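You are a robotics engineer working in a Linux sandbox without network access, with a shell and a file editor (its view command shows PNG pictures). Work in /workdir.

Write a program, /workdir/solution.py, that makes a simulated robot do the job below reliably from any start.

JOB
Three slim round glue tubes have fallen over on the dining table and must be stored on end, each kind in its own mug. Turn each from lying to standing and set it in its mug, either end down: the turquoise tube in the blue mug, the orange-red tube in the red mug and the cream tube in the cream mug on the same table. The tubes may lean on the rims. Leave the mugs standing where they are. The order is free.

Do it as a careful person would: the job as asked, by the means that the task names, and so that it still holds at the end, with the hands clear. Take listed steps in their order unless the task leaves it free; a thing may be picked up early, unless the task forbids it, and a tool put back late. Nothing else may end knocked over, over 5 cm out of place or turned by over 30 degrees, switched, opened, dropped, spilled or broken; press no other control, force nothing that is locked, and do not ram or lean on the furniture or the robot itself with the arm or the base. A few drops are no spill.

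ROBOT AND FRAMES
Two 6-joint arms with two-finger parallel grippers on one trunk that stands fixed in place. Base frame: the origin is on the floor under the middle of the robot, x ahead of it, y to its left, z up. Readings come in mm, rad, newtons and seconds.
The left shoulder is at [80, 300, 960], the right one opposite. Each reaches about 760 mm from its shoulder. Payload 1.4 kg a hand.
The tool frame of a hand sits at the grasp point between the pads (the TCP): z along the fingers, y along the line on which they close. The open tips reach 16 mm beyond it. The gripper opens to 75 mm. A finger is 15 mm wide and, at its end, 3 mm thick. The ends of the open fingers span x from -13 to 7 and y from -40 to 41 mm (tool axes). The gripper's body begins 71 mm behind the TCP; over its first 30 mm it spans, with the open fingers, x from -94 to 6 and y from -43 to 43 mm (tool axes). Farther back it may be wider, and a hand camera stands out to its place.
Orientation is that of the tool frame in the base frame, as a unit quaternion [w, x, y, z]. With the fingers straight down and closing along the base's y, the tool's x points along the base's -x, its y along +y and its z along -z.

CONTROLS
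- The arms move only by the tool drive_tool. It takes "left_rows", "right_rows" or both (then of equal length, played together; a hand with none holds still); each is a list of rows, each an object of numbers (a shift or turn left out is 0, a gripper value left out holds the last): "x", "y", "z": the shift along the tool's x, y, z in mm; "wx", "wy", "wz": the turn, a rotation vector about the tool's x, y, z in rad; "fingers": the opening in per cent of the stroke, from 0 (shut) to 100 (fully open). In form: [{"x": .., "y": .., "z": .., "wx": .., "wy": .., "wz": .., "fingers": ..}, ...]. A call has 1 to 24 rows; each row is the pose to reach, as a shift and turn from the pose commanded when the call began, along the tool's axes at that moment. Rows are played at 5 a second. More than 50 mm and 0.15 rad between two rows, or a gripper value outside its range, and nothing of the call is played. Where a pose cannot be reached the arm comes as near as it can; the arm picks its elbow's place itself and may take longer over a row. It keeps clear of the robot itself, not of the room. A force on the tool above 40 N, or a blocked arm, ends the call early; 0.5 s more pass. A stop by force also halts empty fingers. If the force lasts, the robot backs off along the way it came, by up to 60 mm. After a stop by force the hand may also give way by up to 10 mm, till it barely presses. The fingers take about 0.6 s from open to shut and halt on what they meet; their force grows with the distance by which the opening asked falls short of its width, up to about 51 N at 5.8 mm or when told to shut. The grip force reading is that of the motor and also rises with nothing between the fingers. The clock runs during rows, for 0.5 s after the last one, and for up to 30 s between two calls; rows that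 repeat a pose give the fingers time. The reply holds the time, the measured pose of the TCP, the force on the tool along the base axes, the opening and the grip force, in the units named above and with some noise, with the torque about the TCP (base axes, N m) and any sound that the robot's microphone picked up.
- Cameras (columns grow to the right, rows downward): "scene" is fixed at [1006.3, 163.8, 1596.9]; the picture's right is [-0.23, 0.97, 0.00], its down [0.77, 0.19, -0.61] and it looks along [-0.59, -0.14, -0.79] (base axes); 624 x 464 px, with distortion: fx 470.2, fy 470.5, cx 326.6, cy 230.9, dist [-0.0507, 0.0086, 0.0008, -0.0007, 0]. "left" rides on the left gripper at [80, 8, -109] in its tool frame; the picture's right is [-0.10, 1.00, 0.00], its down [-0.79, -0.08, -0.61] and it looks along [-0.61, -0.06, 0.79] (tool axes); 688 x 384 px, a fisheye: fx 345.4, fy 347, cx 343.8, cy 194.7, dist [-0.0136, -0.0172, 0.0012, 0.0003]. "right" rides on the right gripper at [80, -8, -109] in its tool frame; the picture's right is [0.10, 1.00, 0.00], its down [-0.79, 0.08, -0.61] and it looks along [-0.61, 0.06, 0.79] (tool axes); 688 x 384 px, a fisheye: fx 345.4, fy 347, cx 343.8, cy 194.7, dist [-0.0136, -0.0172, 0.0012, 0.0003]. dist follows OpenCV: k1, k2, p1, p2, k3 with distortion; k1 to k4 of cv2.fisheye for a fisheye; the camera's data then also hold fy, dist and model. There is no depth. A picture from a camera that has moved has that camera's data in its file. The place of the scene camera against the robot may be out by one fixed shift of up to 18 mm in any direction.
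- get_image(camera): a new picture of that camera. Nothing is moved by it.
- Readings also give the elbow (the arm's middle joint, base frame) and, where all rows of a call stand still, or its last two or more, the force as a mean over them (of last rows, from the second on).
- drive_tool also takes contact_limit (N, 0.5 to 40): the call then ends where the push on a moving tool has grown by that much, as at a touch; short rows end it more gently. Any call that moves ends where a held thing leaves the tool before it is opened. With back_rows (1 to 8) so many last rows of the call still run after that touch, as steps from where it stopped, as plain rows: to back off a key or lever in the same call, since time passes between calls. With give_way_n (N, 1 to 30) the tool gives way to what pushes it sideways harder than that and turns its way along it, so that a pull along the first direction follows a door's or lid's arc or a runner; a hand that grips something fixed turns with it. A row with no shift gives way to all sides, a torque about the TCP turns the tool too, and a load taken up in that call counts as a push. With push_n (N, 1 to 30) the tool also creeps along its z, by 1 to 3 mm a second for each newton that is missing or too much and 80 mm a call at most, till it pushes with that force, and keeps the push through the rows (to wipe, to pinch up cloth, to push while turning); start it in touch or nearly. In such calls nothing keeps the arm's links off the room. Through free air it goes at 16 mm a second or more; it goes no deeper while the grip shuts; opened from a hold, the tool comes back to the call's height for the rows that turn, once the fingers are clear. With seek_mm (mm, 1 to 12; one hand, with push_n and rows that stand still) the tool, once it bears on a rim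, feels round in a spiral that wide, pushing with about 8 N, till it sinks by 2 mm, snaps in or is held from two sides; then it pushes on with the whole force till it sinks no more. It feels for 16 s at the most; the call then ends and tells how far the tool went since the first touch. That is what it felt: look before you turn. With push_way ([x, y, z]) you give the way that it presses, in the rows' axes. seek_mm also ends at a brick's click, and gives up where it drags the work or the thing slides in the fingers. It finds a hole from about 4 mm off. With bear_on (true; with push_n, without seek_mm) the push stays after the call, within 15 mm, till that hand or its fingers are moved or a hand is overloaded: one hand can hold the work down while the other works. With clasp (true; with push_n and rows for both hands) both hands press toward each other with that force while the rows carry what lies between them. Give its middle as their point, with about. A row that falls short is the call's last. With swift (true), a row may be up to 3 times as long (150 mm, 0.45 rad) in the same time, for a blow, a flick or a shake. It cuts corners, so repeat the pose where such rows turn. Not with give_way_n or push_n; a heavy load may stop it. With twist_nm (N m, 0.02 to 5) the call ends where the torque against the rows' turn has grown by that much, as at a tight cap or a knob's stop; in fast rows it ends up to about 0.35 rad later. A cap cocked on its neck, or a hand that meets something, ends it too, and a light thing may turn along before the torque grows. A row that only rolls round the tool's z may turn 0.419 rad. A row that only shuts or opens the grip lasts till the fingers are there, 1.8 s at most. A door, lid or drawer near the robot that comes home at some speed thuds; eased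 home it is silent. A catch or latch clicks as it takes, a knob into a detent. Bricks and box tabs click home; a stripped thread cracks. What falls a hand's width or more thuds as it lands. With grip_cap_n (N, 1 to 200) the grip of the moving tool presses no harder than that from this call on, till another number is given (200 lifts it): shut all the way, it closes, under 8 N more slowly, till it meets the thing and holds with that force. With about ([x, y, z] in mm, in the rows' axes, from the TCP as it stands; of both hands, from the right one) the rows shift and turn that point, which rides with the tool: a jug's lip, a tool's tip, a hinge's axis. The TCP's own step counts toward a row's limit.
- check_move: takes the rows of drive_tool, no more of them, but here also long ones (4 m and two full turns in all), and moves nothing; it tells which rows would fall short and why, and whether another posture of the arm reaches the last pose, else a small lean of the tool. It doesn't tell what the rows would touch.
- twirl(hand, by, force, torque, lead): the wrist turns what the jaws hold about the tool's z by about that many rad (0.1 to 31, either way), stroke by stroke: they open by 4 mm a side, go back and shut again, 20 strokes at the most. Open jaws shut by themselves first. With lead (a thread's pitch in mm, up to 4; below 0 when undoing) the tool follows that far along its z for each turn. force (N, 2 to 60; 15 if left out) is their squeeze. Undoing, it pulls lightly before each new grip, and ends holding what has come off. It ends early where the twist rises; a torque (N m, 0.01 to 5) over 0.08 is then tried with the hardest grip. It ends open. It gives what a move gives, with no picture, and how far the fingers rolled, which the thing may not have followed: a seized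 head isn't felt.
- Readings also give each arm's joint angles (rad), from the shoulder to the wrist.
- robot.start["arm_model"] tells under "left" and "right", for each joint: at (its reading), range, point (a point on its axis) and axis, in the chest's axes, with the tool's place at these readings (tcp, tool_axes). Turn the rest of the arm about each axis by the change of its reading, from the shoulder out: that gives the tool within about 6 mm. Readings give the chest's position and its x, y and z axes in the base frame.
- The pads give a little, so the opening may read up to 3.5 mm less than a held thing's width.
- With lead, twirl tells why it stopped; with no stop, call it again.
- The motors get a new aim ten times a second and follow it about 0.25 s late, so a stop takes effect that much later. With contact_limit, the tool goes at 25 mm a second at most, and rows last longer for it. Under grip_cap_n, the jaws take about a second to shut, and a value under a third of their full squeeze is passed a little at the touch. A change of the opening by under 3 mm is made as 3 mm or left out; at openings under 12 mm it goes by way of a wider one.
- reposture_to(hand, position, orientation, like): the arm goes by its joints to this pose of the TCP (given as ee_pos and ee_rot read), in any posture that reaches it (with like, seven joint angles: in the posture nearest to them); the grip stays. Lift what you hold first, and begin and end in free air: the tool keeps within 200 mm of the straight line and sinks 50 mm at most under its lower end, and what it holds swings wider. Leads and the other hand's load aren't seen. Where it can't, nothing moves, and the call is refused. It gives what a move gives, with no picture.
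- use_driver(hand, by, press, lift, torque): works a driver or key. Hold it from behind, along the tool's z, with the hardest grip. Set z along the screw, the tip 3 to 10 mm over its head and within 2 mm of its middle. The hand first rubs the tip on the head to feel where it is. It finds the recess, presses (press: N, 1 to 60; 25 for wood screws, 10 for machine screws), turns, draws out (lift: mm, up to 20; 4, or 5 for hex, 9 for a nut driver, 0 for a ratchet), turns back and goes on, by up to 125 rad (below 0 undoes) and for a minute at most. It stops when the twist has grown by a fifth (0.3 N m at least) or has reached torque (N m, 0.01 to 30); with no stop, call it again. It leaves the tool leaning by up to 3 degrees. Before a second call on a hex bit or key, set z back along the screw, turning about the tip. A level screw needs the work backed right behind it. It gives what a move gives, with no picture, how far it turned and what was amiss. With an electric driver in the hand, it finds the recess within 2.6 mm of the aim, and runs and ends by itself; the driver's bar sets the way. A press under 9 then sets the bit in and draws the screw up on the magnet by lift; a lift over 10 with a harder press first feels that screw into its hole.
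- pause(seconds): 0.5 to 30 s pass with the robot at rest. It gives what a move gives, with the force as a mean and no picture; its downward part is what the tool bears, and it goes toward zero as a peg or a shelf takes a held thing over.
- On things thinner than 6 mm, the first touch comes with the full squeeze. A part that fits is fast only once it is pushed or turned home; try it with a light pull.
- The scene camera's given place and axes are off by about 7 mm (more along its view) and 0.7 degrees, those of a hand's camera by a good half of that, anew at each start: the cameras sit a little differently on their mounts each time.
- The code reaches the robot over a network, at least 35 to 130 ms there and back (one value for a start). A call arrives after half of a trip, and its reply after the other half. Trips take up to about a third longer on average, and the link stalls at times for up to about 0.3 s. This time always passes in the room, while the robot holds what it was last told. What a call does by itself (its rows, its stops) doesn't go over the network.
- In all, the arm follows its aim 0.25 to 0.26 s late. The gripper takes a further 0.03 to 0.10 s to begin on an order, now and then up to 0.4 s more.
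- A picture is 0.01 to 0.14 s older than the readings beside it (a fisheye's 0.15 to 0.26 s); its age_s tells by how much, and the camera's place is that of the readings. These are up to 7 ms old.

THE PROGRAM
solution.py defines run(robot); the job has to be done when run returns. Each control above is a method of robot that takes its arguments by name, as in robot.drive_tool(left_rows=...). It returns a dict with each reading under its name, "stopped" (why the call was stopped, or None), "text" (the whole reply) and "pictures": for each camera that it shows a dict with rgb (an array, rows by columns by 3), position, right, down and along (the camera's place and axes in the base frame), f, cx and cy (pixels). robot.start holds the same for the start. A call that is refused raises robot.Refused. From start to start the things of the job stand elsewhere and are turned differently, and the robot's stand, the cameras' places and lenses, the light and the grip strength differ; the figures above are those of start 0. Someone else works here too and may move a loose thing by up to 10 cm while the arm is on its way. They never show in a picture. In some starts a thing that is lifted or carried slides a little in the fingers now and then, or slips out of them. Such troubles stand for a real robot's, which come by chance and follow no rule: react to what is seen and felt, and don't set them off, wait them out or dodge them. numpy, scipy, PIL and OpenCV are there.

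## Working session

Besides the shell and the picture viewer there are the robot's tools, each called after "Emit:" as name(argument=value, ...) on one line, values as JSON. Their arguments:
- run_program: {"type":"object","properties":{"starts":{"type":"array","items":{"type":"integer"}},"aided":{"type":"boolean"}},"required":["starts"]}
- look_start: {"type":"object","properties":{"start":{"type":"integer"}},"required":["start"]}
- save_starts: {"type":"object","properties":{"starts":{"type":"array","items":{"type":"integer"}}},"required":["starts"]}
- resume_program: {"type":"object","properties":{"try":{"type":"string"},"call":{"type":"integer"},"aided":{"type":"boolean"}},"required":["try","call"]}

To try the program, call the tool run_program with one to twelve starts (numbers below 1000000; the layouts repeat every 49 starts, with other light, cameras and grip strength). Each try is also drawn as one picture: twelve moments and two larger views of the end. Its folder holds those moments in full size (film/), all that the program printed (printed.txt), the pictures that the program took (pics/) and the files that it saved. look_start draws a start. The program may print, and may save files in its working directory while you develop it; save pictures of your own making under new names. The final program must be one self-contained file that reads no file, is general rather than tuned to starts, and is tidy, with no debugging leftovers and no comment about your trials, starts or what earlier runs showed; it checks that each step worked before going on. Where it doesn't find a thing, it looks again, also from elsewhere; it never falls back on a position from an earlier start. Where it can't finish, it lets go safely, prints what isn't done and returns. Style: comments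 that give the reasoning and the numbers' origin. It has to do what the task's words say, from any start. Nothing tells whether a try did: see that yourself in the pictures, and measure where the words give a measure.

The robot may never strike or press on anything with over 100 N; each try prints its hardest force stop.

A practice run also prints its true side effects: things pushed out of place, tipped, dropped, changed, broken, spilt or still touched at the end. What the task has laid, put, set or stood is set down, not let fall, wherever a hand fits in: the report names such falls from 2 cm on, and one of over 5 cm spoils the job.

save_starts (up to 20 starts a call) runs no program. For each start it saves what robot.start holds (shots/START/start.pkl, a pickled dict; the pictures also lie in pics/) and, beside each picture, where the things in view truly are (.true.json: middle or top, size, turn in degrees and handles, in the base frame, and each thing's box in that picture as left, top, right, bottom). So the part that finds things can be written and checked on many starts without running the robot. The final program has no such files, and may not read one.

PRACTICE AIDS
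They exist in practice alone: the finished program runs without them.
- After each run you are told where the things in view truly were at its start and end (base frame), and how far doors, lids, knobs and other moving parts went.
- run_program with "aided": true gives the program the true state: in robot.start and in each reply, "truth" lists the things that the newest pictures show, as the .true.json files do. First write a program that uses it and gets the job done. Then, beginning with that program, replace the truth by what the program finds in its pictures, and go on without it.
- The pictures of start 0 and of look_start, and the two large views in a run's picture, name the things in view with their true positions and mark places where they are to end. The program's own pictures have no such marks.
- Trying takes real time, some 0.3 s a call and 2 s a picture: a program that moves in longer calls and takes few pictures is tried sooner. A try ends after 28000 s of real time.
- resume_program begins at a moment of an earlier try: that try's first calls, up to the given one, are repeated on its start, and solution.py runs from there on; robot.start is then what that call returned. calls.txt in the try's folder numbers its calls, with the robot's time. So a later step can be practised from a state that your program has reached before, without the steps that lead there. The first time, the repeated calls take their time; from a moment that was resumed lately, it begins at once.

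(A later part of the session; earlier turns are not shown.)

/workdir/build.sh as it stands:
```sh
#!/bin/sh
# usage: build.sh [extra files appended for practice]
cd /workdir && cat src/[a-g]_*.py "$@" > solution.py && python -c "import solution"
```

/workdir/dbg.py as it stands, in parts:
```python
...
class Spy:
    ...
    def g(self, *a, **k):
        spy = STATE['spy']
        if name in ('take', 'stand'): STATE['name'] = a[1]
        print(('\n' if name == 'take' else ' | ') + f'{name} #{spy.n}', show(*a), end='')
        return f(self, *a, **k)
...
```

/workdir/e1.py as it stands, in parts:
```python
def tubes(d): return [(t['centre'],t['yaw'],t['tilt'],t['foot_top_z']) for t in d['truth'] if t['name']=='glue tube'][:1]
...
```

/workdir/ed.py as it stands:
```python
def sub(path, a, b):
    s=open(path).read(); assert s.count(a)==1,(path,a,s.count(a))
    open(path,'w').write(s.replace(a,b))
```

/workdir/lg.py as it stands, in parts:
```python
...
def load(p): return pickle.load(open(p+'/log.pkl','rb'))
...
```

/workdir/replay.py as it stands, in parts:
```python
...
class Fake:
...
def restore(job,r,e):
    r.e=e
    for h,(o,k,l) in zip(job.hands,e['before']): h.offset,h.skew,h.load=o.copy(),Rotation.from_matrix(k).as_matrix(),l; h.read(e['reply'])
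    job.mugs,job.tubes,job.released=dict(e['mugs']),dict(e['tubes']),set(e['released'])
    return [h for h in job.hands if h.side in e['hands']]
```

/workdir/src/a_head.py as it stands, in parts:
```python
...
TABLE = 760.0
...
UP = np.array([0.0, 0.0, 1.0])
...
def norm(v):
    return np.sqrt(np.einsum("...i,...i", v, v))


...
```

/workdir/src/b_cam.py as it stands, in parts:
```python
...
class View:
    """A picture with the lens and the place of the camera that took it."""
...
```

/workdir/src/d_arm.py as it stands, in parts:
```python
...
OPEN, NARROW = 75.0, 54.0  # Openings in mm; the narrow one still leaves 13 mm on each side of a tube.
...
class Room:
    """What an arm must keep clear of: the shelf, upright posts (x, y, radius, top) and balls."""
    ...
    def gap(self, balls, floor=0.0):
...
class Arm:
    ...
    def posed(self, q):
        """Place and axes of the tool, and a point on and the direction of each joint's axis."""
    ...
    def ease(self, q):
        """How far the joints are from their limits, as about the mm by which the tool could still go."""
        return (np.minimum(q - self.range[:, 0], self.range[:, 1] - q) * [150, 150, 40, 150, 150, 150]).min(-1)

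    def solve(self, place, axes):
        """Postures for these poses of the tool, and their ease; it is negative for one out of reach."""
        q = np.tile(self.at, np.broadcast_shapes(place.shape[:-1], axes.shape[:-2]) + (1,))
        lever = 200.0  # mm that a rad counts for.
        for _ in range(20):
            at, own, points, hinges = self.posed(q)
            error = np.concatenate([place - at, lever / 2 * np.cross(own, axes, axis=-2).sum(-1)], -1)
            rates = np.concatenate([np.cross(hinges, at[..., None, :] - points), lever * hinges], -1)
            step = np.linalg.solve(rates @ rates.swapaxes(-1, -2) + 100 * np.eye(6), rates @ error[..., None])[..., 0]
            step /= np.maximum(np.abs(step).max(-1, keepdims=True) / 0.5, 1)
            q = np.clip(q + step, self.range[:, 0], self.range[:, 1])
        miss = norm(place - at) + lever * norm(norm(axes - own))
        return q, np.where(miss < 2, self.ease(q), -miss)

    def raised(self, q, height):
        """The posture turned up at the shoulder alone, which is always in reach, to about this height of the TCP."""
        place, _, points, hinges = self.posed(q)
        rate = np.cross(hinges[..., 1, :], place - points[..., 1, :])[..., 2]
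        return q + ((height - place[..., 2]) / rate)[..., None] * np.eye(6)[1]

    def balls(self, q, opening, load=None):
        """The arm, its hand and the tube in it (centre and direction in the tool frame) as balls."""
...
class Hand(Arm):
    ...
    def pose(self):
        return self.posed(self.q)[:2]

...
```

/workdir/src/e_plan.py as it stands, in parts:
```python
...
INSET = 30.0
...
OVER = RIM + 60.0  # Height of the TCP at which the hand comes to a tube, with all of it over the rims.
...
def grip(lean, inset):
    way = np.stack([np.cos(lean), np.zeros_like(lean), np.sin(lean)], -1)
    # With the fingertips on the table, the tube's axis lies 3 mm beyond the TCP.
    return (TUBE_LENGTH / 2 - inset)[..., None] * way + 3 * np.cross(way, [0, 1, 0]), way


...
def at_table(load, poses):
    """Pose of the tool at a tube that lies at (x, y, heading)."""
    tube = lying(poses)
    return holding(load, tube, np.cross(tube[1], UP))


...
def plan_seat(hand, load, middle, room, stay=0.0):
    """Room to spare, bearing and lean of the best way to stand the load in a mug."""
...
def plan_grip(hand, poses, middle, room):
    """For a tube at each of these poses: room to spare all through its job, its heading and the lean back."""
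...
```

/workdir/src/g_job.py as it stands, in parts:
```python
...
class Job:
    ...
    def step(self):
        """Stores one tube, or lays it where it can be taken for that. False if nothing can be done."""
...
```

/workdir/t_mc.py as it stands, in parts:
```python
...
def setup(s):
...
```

View /workdir/v/a.png

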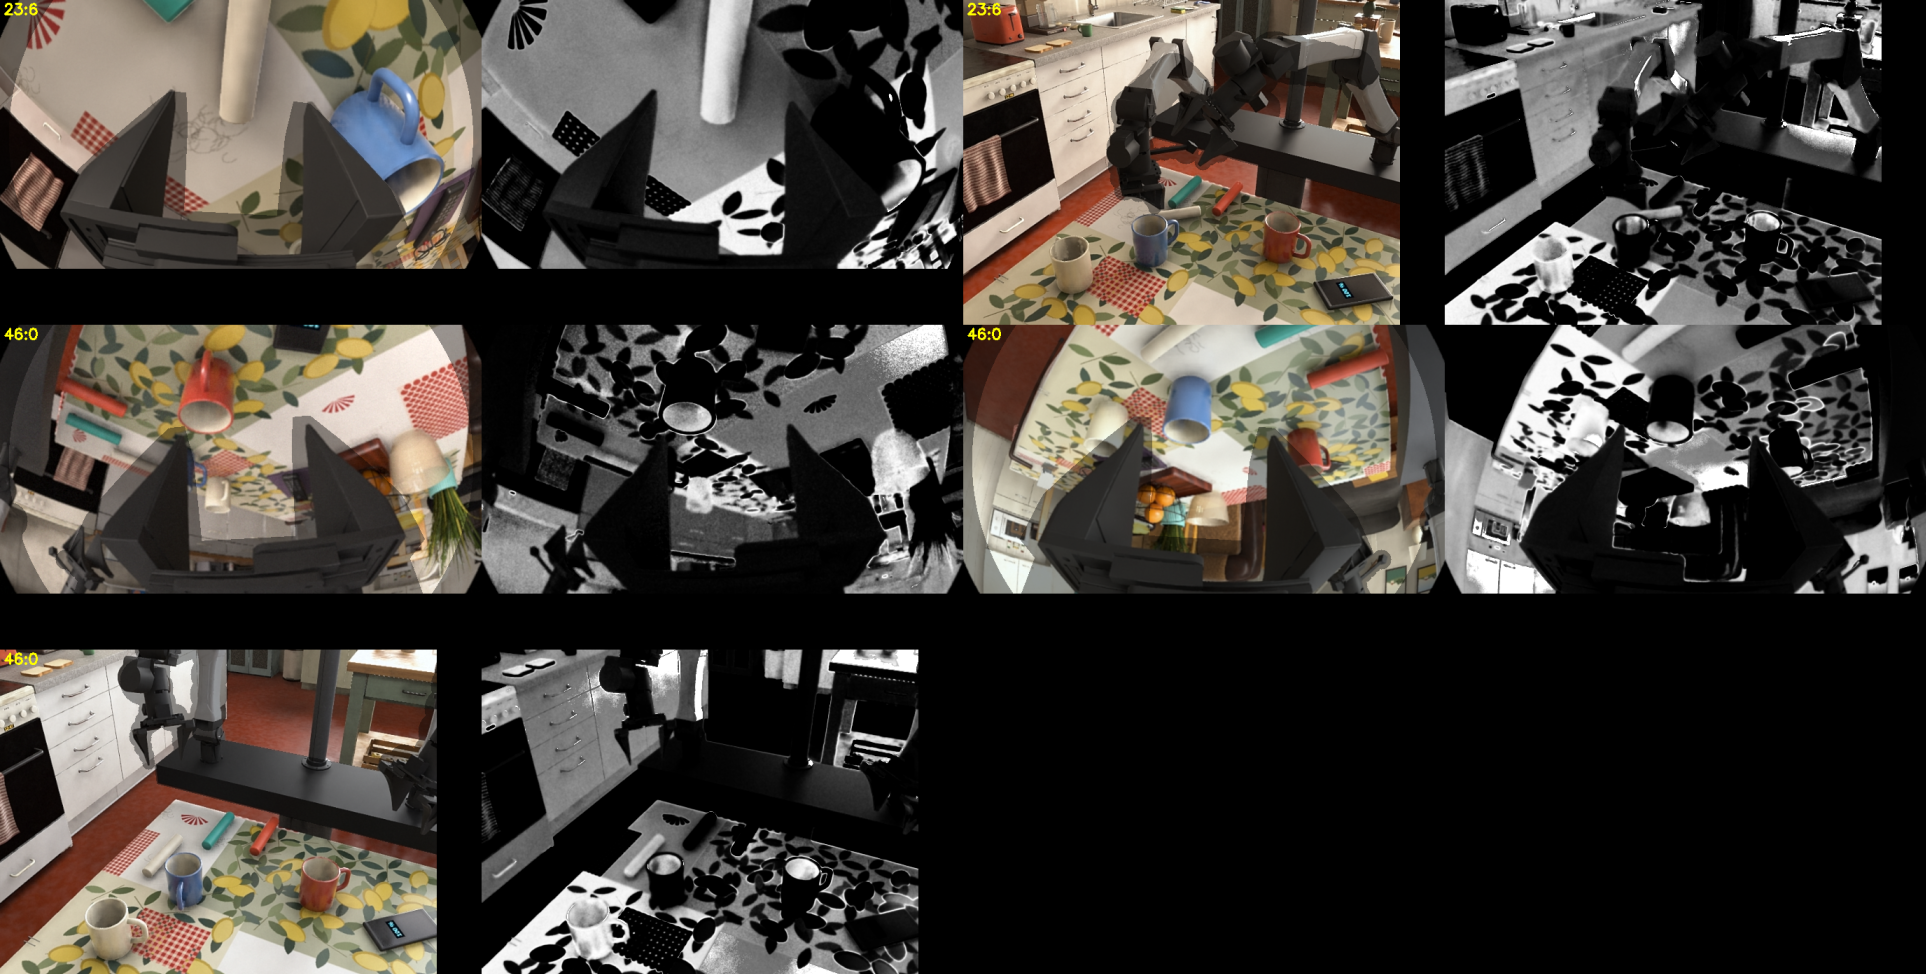

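```bash
cd /workdir && ./build.sh dbg.py
```

```text
(no output)
```

Emit:
run_program(starts=[26,28,29,30,31,32,35,36,37,38], aided=true)

```text
start 26: the program ran to its end; ended at 645 s after 385 calls; force stops 0; side effects: none; picture: runs/014_start26/film.png
truly, at the start (base frame, mm): glue tube middle [275.0, -70.0, 774.0], turned -90.0 degrees; mug middle [500.0, -12.0, 807.0], turned 134.0 degrees; glue tube middle [245.0, 50.0, 774.0], turned -90.0 degrees; mug middle [412.0, 214.0, 807.0], turned -7.0 degrees; glue tube middle [425.0, -150.0, 774.0], turned -90.0 degrees; mug middle [705.0, -168.0, 807.0], turned -74.0 degrees; mobile phone middle [410.0, 420.0, 765.0], turned -140.0 degrees
truly, at the end (base frame, mm): glue tube middle [338.0, -88.0, 774.0], turned 91.0 degrees; mug middle [500.0, -12.0, 807.0], turned 134.0 degrees; glue tube middle [245.0, 50.0, 774.0], turned -90.0 degrees; mug middle [412.0, 214.0, 807.0], turned -7.0 degrees; glue tube middle [702.0, -150.0, 841.0], turned -70.0 degrees; mug middle [705.0, -168.0, 807.0], turned -74.0 degrees; mobile phone middle [410.0, 420.0, 765.0], turned -140.0 degrees
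truly, parts that move: remote control channel button slides from 0 (shut) to 3 (open) mm: -0 at the start, -0 to -0 on the way, -0 at the end; remote control power button slides from 0 (shut) to 3 (open) mm: -0 at the start, -0 to -0 on the way, -0 at the end

take #6 r crea a-20 426,-150  td-6 | lay #22 410,-190  td-0
take #42 r crea a5 415,-194  td+4 | stand #59  e4 e4  td-6
take #94 r turq a15 278,-71  td+6  STOP 111 stopped in row 3 (right hand): the held thing left the tool; the comma 0.0 Trouble: the tube has left the right hand.

take #120 l turq a15 343,-85Trouble: there is no room for the left hand at the turquoise tube.

take #133 l turq a10 340,-85Trouble: there is no room for the left hand at the turquoise tube.

take #146 l turq a10 340,-85Trouble: there is no room for the left hand at the turquoise tube.

take #159 l turq a15 340,-85Trouble: there is no room for the left hand at the turquoise tube.
 [survey +1]
take #177 l turq a15 342,-85Trouble: there is no room for the left hand at the turquoise tube.

take #189 r turq a0 340,-85  td-0  STOP 204 stopped in row 5 (right hand): the held thing left the tool; the comma 0.0 Trouble: the tube has left the right hand.

take #212 l turq a15 342,-88Trouble: there is no room for the left hand at the turquoise tube.

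take #225 l turq a10 339,-88Trouble: there is no room for the left hand at the turquoise tube.

take #238 l turq a10 339,-88Trouble: there is no room for the left hand at the turquoise tube.

take #251 l turq a10 339,-88Trouble: there is no room for the left hand at the turquoise tube.

take #264 l turq a10 339,-88Trouble: there is no room for the left hand at the turquoise tube.

take #277 l turq a10 339,-88Trouble: there is no room for the left hand at the turquoise tube.

take #290 l turq a10 339,-88Trouble: there is no room for the left hand at the turquoise tube.

take #303 l turq a10 339,-88Trouble: there is no room for the left hand at the turquoise tube.

take #321 l turq a10 339,-88Trouble: there is no room for the left hand at the turquoise tube.

take #334 l turq a10 340,-88Trouble: there is no room for the left hand at the turquoise tube.

take #347 l turq a10 339,-88Trouble: there is no room for the left hand at the turquoise tube.

take #360 l turq a10 339,-88Trouble: there is no room for the left hand at the turquoise tube.

take #373 l turq a10 339,-88Trouble: there is no room for the left hand at the turquoise tube.
Not done: the turquoise tube was not seen to stand in the blue mug.
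Not done: the orange-red tube was not seen to stand in the red mug.

end #385 t644 cpu 143

start 28: the program ran to its end; ended at 290 s after 219 calls; force stops 0; side effects: none; picture: runs/014_start28/film.png
truly, at the start (base frame, mm): glue tube middle [375.0, -170.0, 774.0], turned -90.0 degrees; mug middle [640.0, -76.0, 807.0], turned -176.0 degrees; glue tube middle [345.0, -50.0, 774.0], turned -90.0 degrees; mug middle [583.0, 80.0, 807.0], turned -63.0 degrees; glue tube middle [525.0, -250.0, 774.0], turned -90.0 degrees; mug middle [790.0, -89.0, 807.0], turned 91.0 degrees; mobile phone middle [510.0, 320.0, 765.0], turned -140.0 degrees
truly, at the end (base frame, mm): glue tube middle [664.0, -72.0, 841.0], turned -59.0 degrees; mug middle [640.0, -76.0, 807.0], turned -176.0 degrees; glue tube middle [577.0, 97.0, 841.0], turned -51.0 degrees; mug middle [583.0, 80.0, 807.0], turned -63.0 degrees; glue tube middle [797.0, -106.0, 841.0], turned 121.0 degrees; mug middle [790.0, -89.0, 807.0], turned 91.0 degrees; mobile phone middle [510.0, 320.0, 765.0], turned -140.0 degrees
truly, parts that move: remote control channel button slides from 0 (shut) to 3 (open) mm: -0 at the start, -0 to -0 on the way, -0 at the end; remote control power button slides from 0 (shut) to 3 (open) mm: -0 at the start, -0 to -0 on the way, -0 at the end

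take #6 r crea a-10 523,-250  td+1 | lay #21 510,-250  td+0
take #43 r crea a5 514,-249  td+0 | stand #59  e1 e5  td-1
take #94 r turq a15 373,-170  td-2  STOP 110 stopped in row 5 (right hand): the held thing left the tool; the comma 0.0 Trouble: the tube has left the right hand.

take #122 r turq a15 365,-174  td-1 | stand #139  e2 e3  td+2
take #173 r oran a15 343,-50  td+1 | stand #189  e3 e0  td-3
end #219 t290 cpu 54

start 29: the program ran to its end; ended at 256 s after 192 calls; force stops 0; side effects: none; picture: runs/014_start29/film.png
truly, at the start (base frame, mm): glue tube middle [375.0, -120.0, 774.0], turned -90.0 degrees; mug middle [623.0, -4.0, 807.0], turned 147.0 degrees; glue tube middle [345.0, 0.0, 774.0], turned -90.0 degrees; mug middle [475.0, 155.0, 807.0], turned -175.0 degrees; glue tube middle [525.0, -200.0, 774.0], turned -90.0 degrees; mug middle [764.0, -132.0, 807.0], turned -82.0 degrees; mobile phone middle [510.0, 370.0, 765.0], turned -140.0 degrees
truly, at the end (base frame, mm): glue tube middle [640.0, -14.0, 841.0], turned -60.0 degrees; mug middle [623.0, -4.0, 807.0], turned 147.0 degrees; glue tube middle [497.0, 154.0, 841.0], turned -132.0 degrees; mug middle [475.0, 155.0, 807.0], turned -175.0 degrees; glue tube middle [764.0, -115.0, 841.0], turned 88.0 degrees; mug middle [764.0, -132.0, 807.0], turned -82.0 degrees; mobile phone middle [510.0, 370.0, 765.0], turned -140.0 degrees
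truly, parts that move: remote control channel button slides from 0 (shut) to 3 (open) mm: -0 at the start, -0 to -0 on the way, -0 at the end; remote control power button slides from 0 (shut) to 3 (open) mm: -0 at the start, -0 to -0 on the way, -0 at the end

take #6 r crea a-10 527,-201  td+3 | lay #21 530,-210  td+1
take #42 r crea a10 525,-212  td+1 | stand #59  e8 e2  td-4
take #96 r turq a15 377,-120  td-2 | stand #113  e3 e4  td-2
take #146 l oran a5 346,-0  td+0 | stand #162  e4 e3  td-3
end #192 t256 cpu 56

start 30: the program ran to its end; ended at 329 s after 231 calls; force stops 0; side effects: none; picture: runs/014_start30/film.png
truly, at the start (base frame, mm): glue tube middle [325.0, -120.0, 774.0], turned -90.0 degrees; mug middle [562.0, 6.0, 807.0], turned -120.0 degrees; glue tube middle [295.0, 0.0, 774.0], turned -90.0 degrees; mug middle [429.0, 174.0, 807.0], turned -100.0 degrees; glue tube middle [475.0, -200.0, 774.0], turned -90.0 degrees; mug middle [708.0, -79.0, 807.0], turned 74.0 degrees; mobile phone middle [460.0, 370.0, 765.0], turned -140.0 degrees
truly, at the end (base frame, mm): glue tube middle [576.0, 21.0, 841.0], turned -52.0 degrees; mug middle [562.0, 6.0, 807.0], turned -120.0 degrees; glue tube middle [433.0, 191.0, 841.0], turned -137.0 degrees; mug middle [429.0, 174.0, 807.0], turned -100.0 degrees; glue tube middle [704.0, -94.0, 841.0], turned -69.0 degrees; mug middle [708.0, -79.0, 807.0], turned 74.0 degrees; mobile phone middle [460.0, 370.0, 765.0], turned -140.0 degrees
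truly, parts that move: remote control channel button slides from 0 (shut) to 3 (open) mm: -0 at the start, -0 to -0 on the way, -0 at the end; remote control power button slides from 0 (shut) to 3 (open) mm: -0 at the start, -0 to -0 on the way, -0 at the end

take #8 r crea a0 474,-196  td-0 | stand #24  e2 e1  td-4
take #56 r turq a15 326,-116  td+2 | stand #72  e1 e3  td+1
take #106 l oran a10 296,3  td+4  STOP 123 stopped in row 4 (left hand): the held thing left the tool; the comman 6.5 Trouble: the tube has left the left hand.

take #133 l oran a0 339,-12  td-1 | stand #150  e4 e1Trouble: the red mug can't be reached with this grip.
 | lay #161 339,-12  td-1
take #184 l oran a0 337,-12  td+0 | stand #201  e2 e1  td-3
end #231 t328 cpu 66

start 31: the program ran to its end; ended at 198 s after 154 calls; force stops 0; side effects: none; picture: runs/014_start31/film.png
truly, at the start (base frame, mm): glue tube middle [275.0, -170.0, 774.0], turned -90.0 degrees; mug middle [552.0, -74.0, 807.0], turned -92.0 degrees; glue tube middle [245.0, -50.0, 774.0], turned -90.0 degrees; mug middle [419.0, 142.0, 807.0], turned -107.0 degrees; glue tube middle [425.0, -250.0, 774.0], turned -90.0 degrees; mug middle [681.0, -134.0, 807.0], turned -164.0 degrees; mobile phone middle [410.0, 320.0, 765.0], turned -140.0 degrees
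truly, at the end (base frame, mm): glue tube middle [557.0, -52.0, 841.0], turned -54.0 degrees; mug middle [552.0, -74.0, 807.0], turned -92.0 degrees; glue tube middle [431.0, 159.0, 841.0], turned -151.0 degrees; mug middle [419.0, 142.0, 807.0], turned -107.0 degrees; glue tube middle [701.0, -126.0, 841.0], turned -64.0 degrees; mug middle [681.0, -134.0, 807.0], turned -164.0 degrees; mobile phone middle [410.0, 320.0, 765.0], turned -140.0 degrees
truly, parts that move: remote control channel button slides from 0 (shut) to 3 (open) mm: -0 at the start, -0 to -0 on the way, -0 at the end; remote control power button slides from 0 (shut) to 3 (open) mm: -0 at the start, -0 to -0 on the way, -0 at the end

take #8 r crea a5 429,-248  td-0 | stand #24  e3 e1  td-4
take #59 r turq a15 277,-171  td-0 | stand #74  e1 e1  td-4
take #107 l oran a15 246,-52  td+6 | stand #125  e2 e4  td-2
end #154 t198 cpu 38

start 32: the program ran to its end; ended at 235 s after 171 calls; force stops 0; side effects: none; picture: runs/014_start32/film.png
truly, at the start (base frame, mm): glue tube middle [325.0, -120.0, 774.0], turned -90.0 degrees; mug middle [606.0, -6.0, 807.0], turned -85.0 degrees; glue tube middle [295.0, 0.0, 774.0], turned -90.0 degrees; mug middle [473.0, 173.0, 807.0], turned -171.0 degrees; glue tube middle [475.0, -200.0, 774.0], turned -90.0 degrees; mug middle [727.0, -198.0, 807.0], turned -154.0 degrees; mobile phone middle [460.0, 370.0, 765.0], turned -140.0 degrees
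truly, at the end (base frame, mm): glue tube middle [608.0, 15.0, 841.0], turned -45.0 degrees; mug middle [606.0, -6.0, 807.0], turned -85.0 degrees; glue tube middle [494.0, 176.0, 841.0], turned -75.0 degrees; mug middle [473.0, 173.0, 807.0], turned -171.0 degrees; glue tube middle [748.0, -187.0, 841.0], turned -54.0 degrees; mug middle [727.0, -198.0, 807.0], turned -154.0 degrees; mobile phone middle [460.0, 370.0, 765.0], turned -140.0 degrees
truly, parts that move: remote control channel button slides from 0 (shut) to 3 (open) mm: -0 at the start, -0 to -0 on the way, -0 at the end; remote control power button slides from 0 (shut) to 3 (open) mm: -0 at the start, -0 to -0 on the way, -0 at the end

take #8 r crea a0 475,-201Trouble: the cream tube is not where it was.

take #27 r crea a5 447,-251  td-1 | stand #43  e1 e4  td-4
take #77 r turq a15 323,-121  td+0 | stand #92  e1 e3  td-3
take #124 l oran a10 292,-2  td+0 | stand #141  e2 e2  td-4
end #171 t235 cpu 52

start 35: the program ran to its end; ended at 414 s after 273 calls; force stops 0; side effects: none; picture: runs/014_start35/film.png
truly, at the start (base frame, mm): glue tube middle [325.0, -120.0, 774.0], turned -90.0 degrees; mug middle [532.0, 23.0, 807.0], turned 58.0 degrees; glue tube middle [295.0, 0.0, 774.0], turned -90.0 degrees; mug middle [387.0, 179.0, 807.0], turned -120.0 degrees; glue tube middle [475.0, -200.0, 774.0], turned -90.0 degrees; mug middle [768.0, -188.0, 807.0], turned -86.0 degrees; mobile phone middle [460.0, 370.0, 765.0], turned -140.0 degrees
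truly, at the end (base frame, mm): glue tube middle [527.0, 9.0, 841.0], turned -45.0 degrees; mug middle [532.0, 23.0, 807.0], turned 58.0 degrees; glue tube middle [400.0, 194.0, 841.0], turned -32.0 degrees; mug middle [387.0, 179.0, 807.0], turned -120.0 degrees; glue tube middle [773.0, -170.0, 841.0], turned 55.0 degrees; mug middle [768.0, -188.0, 807.0], turned -86.0 degrees; mobile phone middle [460.0, 370.0, 765.0], turned -140.0 degrees
truly, parts that move: remote control channel button slides from 0 (shut) to 3 (open) mm: -0 at the start, -0 to -0 on the way, -0 at the end; remote control power button slides from 0 (shut) to 3 (open) mm: -0 at the start, -0 to -0 on the way, -0 at the end

take #6 r crea a0 478,-198Trouble: the cream tube is not where it was.

take #20 r crea a-10 545,-258  td+2 | lay #36 510,-230  STOP 37 stopped in row 7 (right hand): the held thing left the tool; the comma 0.0 Trouble: the tube has left the right hand.

take #46 r turq a15 326,-118  td-2 | stand #61  e1 e3  td-3
take #95 r oran a0 295,3  td+1 | stand #111  e4 e6  td-5
take #144 r crea a-20 645,-290  REACH 146 n: row 8 (row 8: the arm can't take that pose from this posture; short  td+4 | lay #163 530,-210  td+1 [survey +1]
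take #190 r crea a20 528,-207  td+5  STOP 207 stopped in row 5 (right hand): the held thing left the tool; the comma 0.0 Trouble: the tube has left the right hand.

take #220 r crea a20 516,-211  td+6 | stand #237  e1 e2  td-5
end #273 t413 cpu 108

start 36: the program ran to its end; ended at 255 s after 180 calls; force stops 0; side effects: none; picture: runs/014_start36/film.png
truly, at the start (base frame, mm): glue tube middle [275.0, -70.0, 774.0], turned -90.0 degrees; mug middle [539.0, 28.0, 807.0], turned -167.0 degrees; glue tube middle [245.0, 50.0, 774.0], turned -90.0 degrees; mug middle [441.0, 219.0, 807.0], turned -147.0 degrees; glue tube middle [425.0, -150.0, 774.0], turned -90.0 degrees; mug middle [675.0, -109.0, 807.0], turned 148.0 degrees; mobile phone middle [410.0, 420.0, 765.0], turned -140.0 degrees
truly, at the end (base frame, mm): glue tube middle [562.0, 32.0, 841.0], turned -117.0 degrees; mug middle [539.0, 28.0, 807.0], turned -167.0 degrees; glue tube middle [463.0, 229.0, 841.0], turned -71.0 degrees; mug middle [441.0, 219.0, 807.0], turned -147.0 degrees; glue tube middle [696.0, -120.0, 841.0], turned -84.0 degrees; mug middle [675.0, -109.0, 807.0], turned 148.0 degrees; mobile phone middle [410.0, 420.0, 765.0], turned -140.0 degrees
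truly, parts that move: remote control channel button slides from 0 (shut) to 3 (open) mm: -0 at the start, -0 to -0 on the way, -0 at the end; remote control power button slides from 0 (shut) to 3 (open) mm: -0 at the start, -0 to -0 on the way, -0 at the end

take #8 r crea a5 421,-149  td-0 | stand #24  e2 e2  td-2
take #57 l turq a5 270,-67  td+2  STOP 75 stopped in row 3 (left hand): the held thing left the tool; the comman 8.6 Trouble: the tube has left the left hand.

take #86 r turq a15 323,-145  td-0 | stand #101  e4 e1  td-3
take #134 l oran a15 239,54  td-0 | stand #149  e3 e2  td-3
end #180 t254 cpu 49

start 37: the program ran to its end; ended at 338 s after 243 calls; force stops 0; side effects: none; picture: runs/014_start37/film.png
truly, at the start (base frame, mm): glue tube middle [375.0, -120.0, 774.0], turned -90.0 degrees; mug middle [649.0, -79.0, 807.0], turned 81.0 degrees; glue tube middle [345.0, 0.0, 774.0], turned -90.0 degrees; mug middle [509.0, 162.0, 807.0], turned -146.0 degrees; glue tube middle [525.0, -200.0, 774.0], turned -90.0 degrees; mug middle [816.0, -181.0, 807.0], turned 93.0 degrees; mobile phone middle [510.0, 370.0, 765.0], turned -140.0 degrees
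truly, at the end (base frame, mm): glue tube middle [652.0, -100.0, 841.0], turned 100.0 degrees; mug middle [649.0, -79.0, 807.0], turned 81.0 degrees; glue tube middle [528.0, 173.0, 841.0], turned -117.0 degrees; mug middle [509.0, 162.0, 807.0], turned -146.0 degrees; glue tube middle [823.0, -201.0, 841.0], turned 68.0 degrees; mug middle [816.0, -181.0, 807.0], turned 93.0 degrees; mobile phone middle [510.0, 370.0, 765.0], turned -140.0 degrees
truly, parts that move: remote control channel button slides from 0 (shut) to 3 (open) mm: -0 at the start, -0 to -0 on the way, -0 at the end; remote control power button slides from 0 (shut) to 3 (open) mm: -0 at the start, -0 to -0 on the way, -0 at the end

take #6 r crea a-10 522,-206  td-0 | lay #21 530,-210  td-1
take #43 r crea a5 523,-218  td-1 | stand #60  e1 e4  td-2
take #95 r turq a15 374,-124Trouble: the turquoise tube is not where it was.

take #112 r turq a0 366,-46  td-0 | lay #128 370,-70  td-0
take #148 r turq a15 371,-73  td+0 | stand #165  e2 e3  td-1
take #197 l oran a5 344,-4  td+1 | stand #215  e2 e3  td-0
end #243 t338 cpu 70

start 38: the program ran to its end; ended at 211 s after 163 calls; force stops 0; side effects: none; picture: runs/014_start38/film.png
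truly, at the start (base frame, mm): glue tube middle [325.0, -170.0, 774.0], turned -90.0 degrees; mug middle [575.0, -66.0, 807.0], turned 151.0 degrees; glue tube middle [295.0, -50.0, 774.0], turned -90.0 degrees; mug middle [523.0, 99.0, 807.0], turned 5.0 degrees; glue tube middle [475.0, -250.0, 774.0], turned -90.0 degrees; mug middle [745.0, -211.0, 807.0], turned 39.0 degrees; mobile phone middle [460.0, 320.0, 765.0], turned -140.0 degrees
truly, at the end (base frame, mm): glue tube middle [594.0, -74.0, 841.0], turned -57.0 degrees; mug middle [575.0, -66.0, 807.0], turned 151.0 degrees; glue tube middle [510.0, 96.0, 841.0], turned -105.0 degrees; mug middle [523.0, 99.0, 807.0], turned 5.0 degrees; glue tube middle [732.0, -223.0, 841.0], turned -109.0 degrees; mug middle [745.0, -211.0, 807.0], turned 39.0 degrees; mobile phone middle [460.0, 320.0, 765.0], turned -140.0 degrees
truly, parts that move: remote control channel button slides from 0 (shut) to 3 (open) mm: -0 at the start, -0 to -0 on the way, -0 at the end; remote control power button slides from 0 (shut) to 3 (open) mm: -0 at the start, -0 to -0 on the way, -0 at the end

take #8 r crea a0 476,-245  td+1 | stand #27  e0 e1  td-5
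take #60 r turq a15 326,-167  td+6 | stand #77  e2 e3  td-3
take #109 l oran a10 294,-49  td+3 | stand #127  e2 e6 e4  td-4
end #163 t211 cpu 41
```

```bash
cd /workdir && export OMP_NUM_THREADS=1 OPENBLAS_NUM_THREADS=1; python - <<'EOF'
from replay import *
np.set_printoptions(precision=2)
r=Fake('runs/014_start26'); job=Job(r); L=r.D['log']
job.eyes.reference=View(r.start['pictures']['scene'])
i=[k for k,e in enumerate(L) if e['n']>120][0]; print([(k,L[k]['n'],L[k]['tag'][-2:]) for k in range(i-1,i+3)])
e=L[i]; restore(job,r,e); h,w=job.hands; name='turquoise tube'; pose=job.tubes[name]; middle=job.mugs['blue mug']
print('watcher',w.q,w.pose[0],'hand',h.q,h.pose[0])
room=job.room(h,name); table=Room(room.posts)
for hh in job.hands: print(hh.side,plan_grip(hh,pose[None],middle,table))
s,a,lean=[p[0] for p in plan_grip(h,pose[None],middle,table)]; load=grip(lean,np.array(INSET)); p=np.r_[pose[:2],a]
place,axes=at_table(load,p); low=h.solve(place,axes)[0]; high=h.solve(place+60*UP,axes)[0]; top=h.raised(high,OVER)
B=room.balls
for q in (low,high,top):
    b=h.balls(q,NARROW); G=norm(b[:,None,:3]-B[:,:3])-b[:,None,3]-B[:,3]; k=np.unravel_index(G.argmin(),G.shape); print(G.min(),k,b[k[0]],B[k[1]], len(b))
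r=Fake('runs/014_start30'); job=Job(r); L=r.D['log']
for k,e in enumerate(L):
    if 150<e['n']<170:
        restore(job,r,e); h=job.hands[0]
        print(k,e['n'],e['tag'][-2:],h.load,np.degrees(np.arcsin(h.load[1][2])),h.q,[np.array(plan_seat(h,h.load,job.mugs['red mug'],rm,st)) for rm in (job.room(h),Room(job.room(h).posts)) for st in (0,5)])
EOF
```

```text
[(13, 119, ['sv', 'survey']), (14, 125, ['take', 'come_over']), (15, 132, ['sv', 'survey']), (16, 138, ['take', 'come_over'])]
watcher [ 0.08  0.13  1.25  1.4   1.18 -1.27] [ 411.34 -242.4  1093.19] hand [ 1.2   0.5   1.56  0.83  1.83 -1.96] [305.95 -98.44 916.19]
left (array([16.57]), array([0.]), array([0.26]))
right (array([3.11]), array([0.]), array([0.44]))
108.2396299555171 (np.int64(35), np.int64(25)) [ 226.67 -130.8   928.82   45.  ] [  86.9  -297.8  1012.35   80.  ] 36
94.03771597623111 (np.int64(35), np.int64(25)) [ 226.67 -130.8   988.82   45.  ] [  86.9  -297.8  1012.35   80.  ] 36
76.21758956909201 (np.int64(35), np.int64(18)) [ 222.19 -119.22 1067.92   45.  ] [ 342.78 -198.47 1167.33   54.  ] 36
18 155 ['sl', 'sight_load'] (array([46.56,  0.  ,  2.5 ]), array([ 1.,  0., -0.])) -0.23189110199159016 [-0.15 -0.05  2.45 -0.81  0.31 -0.16] [array([20.  , -1.15,  0.  ]), array([20.  , -1.15,  0.  ]), array([20.  , -1.15,  0.  ]), array([20.  , -1.15,  0.  ])]
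19 160 ['sl', 'sight_load'] (array([46.58,  0.  ,  1.96]), array([ 1.  ,  0.  , -0.02])) -0.8894345969160912 [-0.13  0.21  2.31 -0.71  0.16 -0.26] [array([18.71,  0.6 ,  0.  ]), array([18.71, -1.32,  0.  ]), array([18.71,  0.6 ,  0.  ]), array([18.71, -1.32,  0.  ])]
20 166 ['lay', 'come_over'] (array([46.62,  0.  , -0.43]), array([ 1.  ,  0.  , -0.07])) -3.830058243682963 [0.71 0.81 1.01 1.17 1.6  0.74] [array([-16.44,  -1.32,   0.  ]), array([-16.44,  -1.32,   0.  ]), array([-16.44,  -1.32,   0.  ]), array([-16.44,  -1.32,   0.  ])]
```

```bash
cd /workdir && export OMP_NUM_THREADS=1 OPENBLAS_NUM_THREADS=1; python - <<'EOF'
from replay import *
np.set_printoptions(precision=2)
r=Fake('runs/014_start26'); job=Job(r); L=r.D['log']
print(job.hands[0].range.T)
for i in (14,16):
  e=L[i]; restore(job,r,e); h,w=job.hands; name='turquoise tube'; pose=job.tubes[name]; middle=job.mugs['blue mug']
  room=job.room(h,name); table=Room(room.posts)
  s,a,lean=[p[0] for p in plan_grip(h,pose[None],middle,table)]; load=grip(lean,np.array(INSET)); p=np.r_[pose[:2],a]
  for key in ('before','after'):
    h.offset,h.skew=e[key][0][:2]; print(key,h.offset,np.degrees(Rotation.from_matrix(h.skew).as_rotvec()))
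    place,axes=at_table(load,p); (low,e1),(high,e2)=h.solve(place,axes),h.solve(place+60*UP,axes); top=h.raised(high,OVER)
    print(low,high,top,e1,e2,h.ease(top),[table.gap(h.balls(q,NARROW)) for q in (low,high,top)])
    b=h.balls(low,NARROW); g=table.gap(b[:,None]); print(g.argmin(),b[g.argmin()])
EOF
```

```text
[[-2.58 -1.54  0.39 -1.54  0.03 -2.06]
 [ 3.02  2.06  3.05  1.54  3.11  2.06]]
before [-0.94 -2.64  0.54] [-2.09 -0.28 -0.26]
[ 1.2   0.8   1.61  0.66  1.83 -1.95] [ 1.2   0.69  1.55  0.84  1.83 -1.95] [ 1.2   0.51  1.55  0.84  1.83 -1.95] 16.94543214744506 16.945432147443828 16.945432147443828 [np.float64(16.565780639648438), np.float64(21.4334716796875), np.float64(71.2381591796875)]
3 [202.57 -57.52 839.43  22.  ]
after [2.17 0.42 0.82] [-0.34  2.08 -0.87]
[1.06 0.65 1.84 0.56 1.82 2.06] [1.06 0.52 1.77 0.76 1.82 2.06] [1.06 0.31 1.77 0.76 1.82 2.06] -533.3175623827782 -533.3137135129166 0.0 [np.float64(7.368255615234375), np.float64(43.071533203125), np.float64(63.172576904296875)]
12 [ 195.37 -139.4   872.6    24.  ]
before [-1.24 -2.94  0.65] [-2.06 -0.34 -0.33]
[ 1.18  0.81  1.57  0.73  1.75 -1.96] [ 1.18  0.7   1.49  0.91  1.75 -1.96] [ 1.18  0.52  1.49  0.91  1.75 -1.96] 14.50889479210603 14.508894792105863 14.508894792105863 [np.float64(19.389175415039062), np.float64(27.774200439453125), np.float64(76.213623046875)]
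3 [205.39 -58.06 847.51  22.  ]
after [ 3.3  -0.15  0.83] [-0.34  1.98 -0.99]
[1.03 0.65 1.82 0.61 1.72 2.06] [1.03 0.53 1.74 0.81 1.72 2.06] [1.03 0.32 1.74 0.81 1.72 2.06] -531.4395196303783 -531.4316527072098 0.0 [np.float64(13.85101318359375), np.float64(41.55894470214844), np.float64(62.45660400390625)]
12 [ 201.85 -139.5   882.98   24.  ]
```

```bash
cd /workdir && export OMP_NUM_THREADS=1 OPENBLAS_NUM_THREADS=1; cat > t_ik.py <<'EOF'
from t_mc import *
job,edge=setup(26); rng=np.random.default_rng(0)
for h in job.hands:
    q=rng.uniform(h.range[:,0]+0.08,h.range[:,1]-0.08,(200000,6)); p,a,_,_=h.posed(q)
    ok=(p[:,2]>770)&(p[:,2]<1050)&(p[:,0]>200)&(a[:,2,2]<0.1)&(abs(a[:,2,1])<0.15)&(abs(p[:,1])<400)&(h.ease(q)>8); q,p,a=q[ok],p[ok],a[ok]
    g=Room([]).gap(h.balls(q,OPEN),TABLE-20)>0; q,p,a=q[g],p[g],a[g]
    s,e=h.solve(p,a); bad=e<0
    print(h.side,len(q),'missed',bad.mean(),'other branch',(norm(s-q)[~bad]>0.1).mean()); np.set_printoptions(precision=2); print(np.c_[q,s,e][bad][:6])
EOF
python t_ik.py; python - <<'EOF'
from ed import sub
sub('src/d_arm.py','''            q = np.clip(q + step, self.range[:, 0], self.range[:, 1])
''','''            # The last joint may go round either way, so its limits only count in the end.
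            roll = (q[..., 5] + step[..., 5] + np.pi) % (2 * np.pi) - np.pi
            q = np.clip(q + step, self.range[:, 0], self.range[:, 1])
            q[..., 5] = roll
''')
EOF
python t_ik.py
```

```text
left 1094 missed 0.007312614259597806 other branch 0.0009208103130755065
[[   1.44   -0.27    2.62    0.87    2.31   -1.68    1.32   -0.52    2.7     0.96    2.55    2.06 -561.95]
 [   1.61    0.11    2.68    0.48    2.83   -1.44    1.63   -0.14    3.05   -0.77    3.11    2.06 -456.99]
 [   1.46   -0.29    2.15    1.25    2.41   -1.7     1.34   -0.37    2.1     1.41    2.6     2.06 -567.4 ]
 [  -1.75   -0.89    2.76    1.32    0.6     1.53   -0.     -1.54    2.8     1.31    1.93   -2.06 -330.75]
 [   1.65   -0.32    2.68    0.67    2.71   -1.8     1.48   -0.6     2.6     0.94    2.71    2.06 -550.8 ]
 [   1.37    0.17    2.15    0.76    2.     -1.98    1.18    0.02    2.21    0.82    1.98    2.06 -525.09]]
right 1136 missed 0.0017605633802816902 other branch 0.0
[[   1.27    0.31    1.53    1.19    2.13   -1.95    1.15    0.23    1.52    1.3     2.15    2.06 -538.48]
 [   1.78    0.11    2.76    0.78    3.     -1.     -0.38   -1.54    2.93    1.54    0.6     2.06 -408.89]]
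left 1094 missed 0.0009140767824497258 other branch 0.0009149130832570906
[[ 1.28  0.77  1.07  1.15  2.5  -1.91  1.28  0.77  1.07  1.15  2.5  -1.91 -4.86]]
right 1136 missed 0.0 other branch 0.0
[]
```

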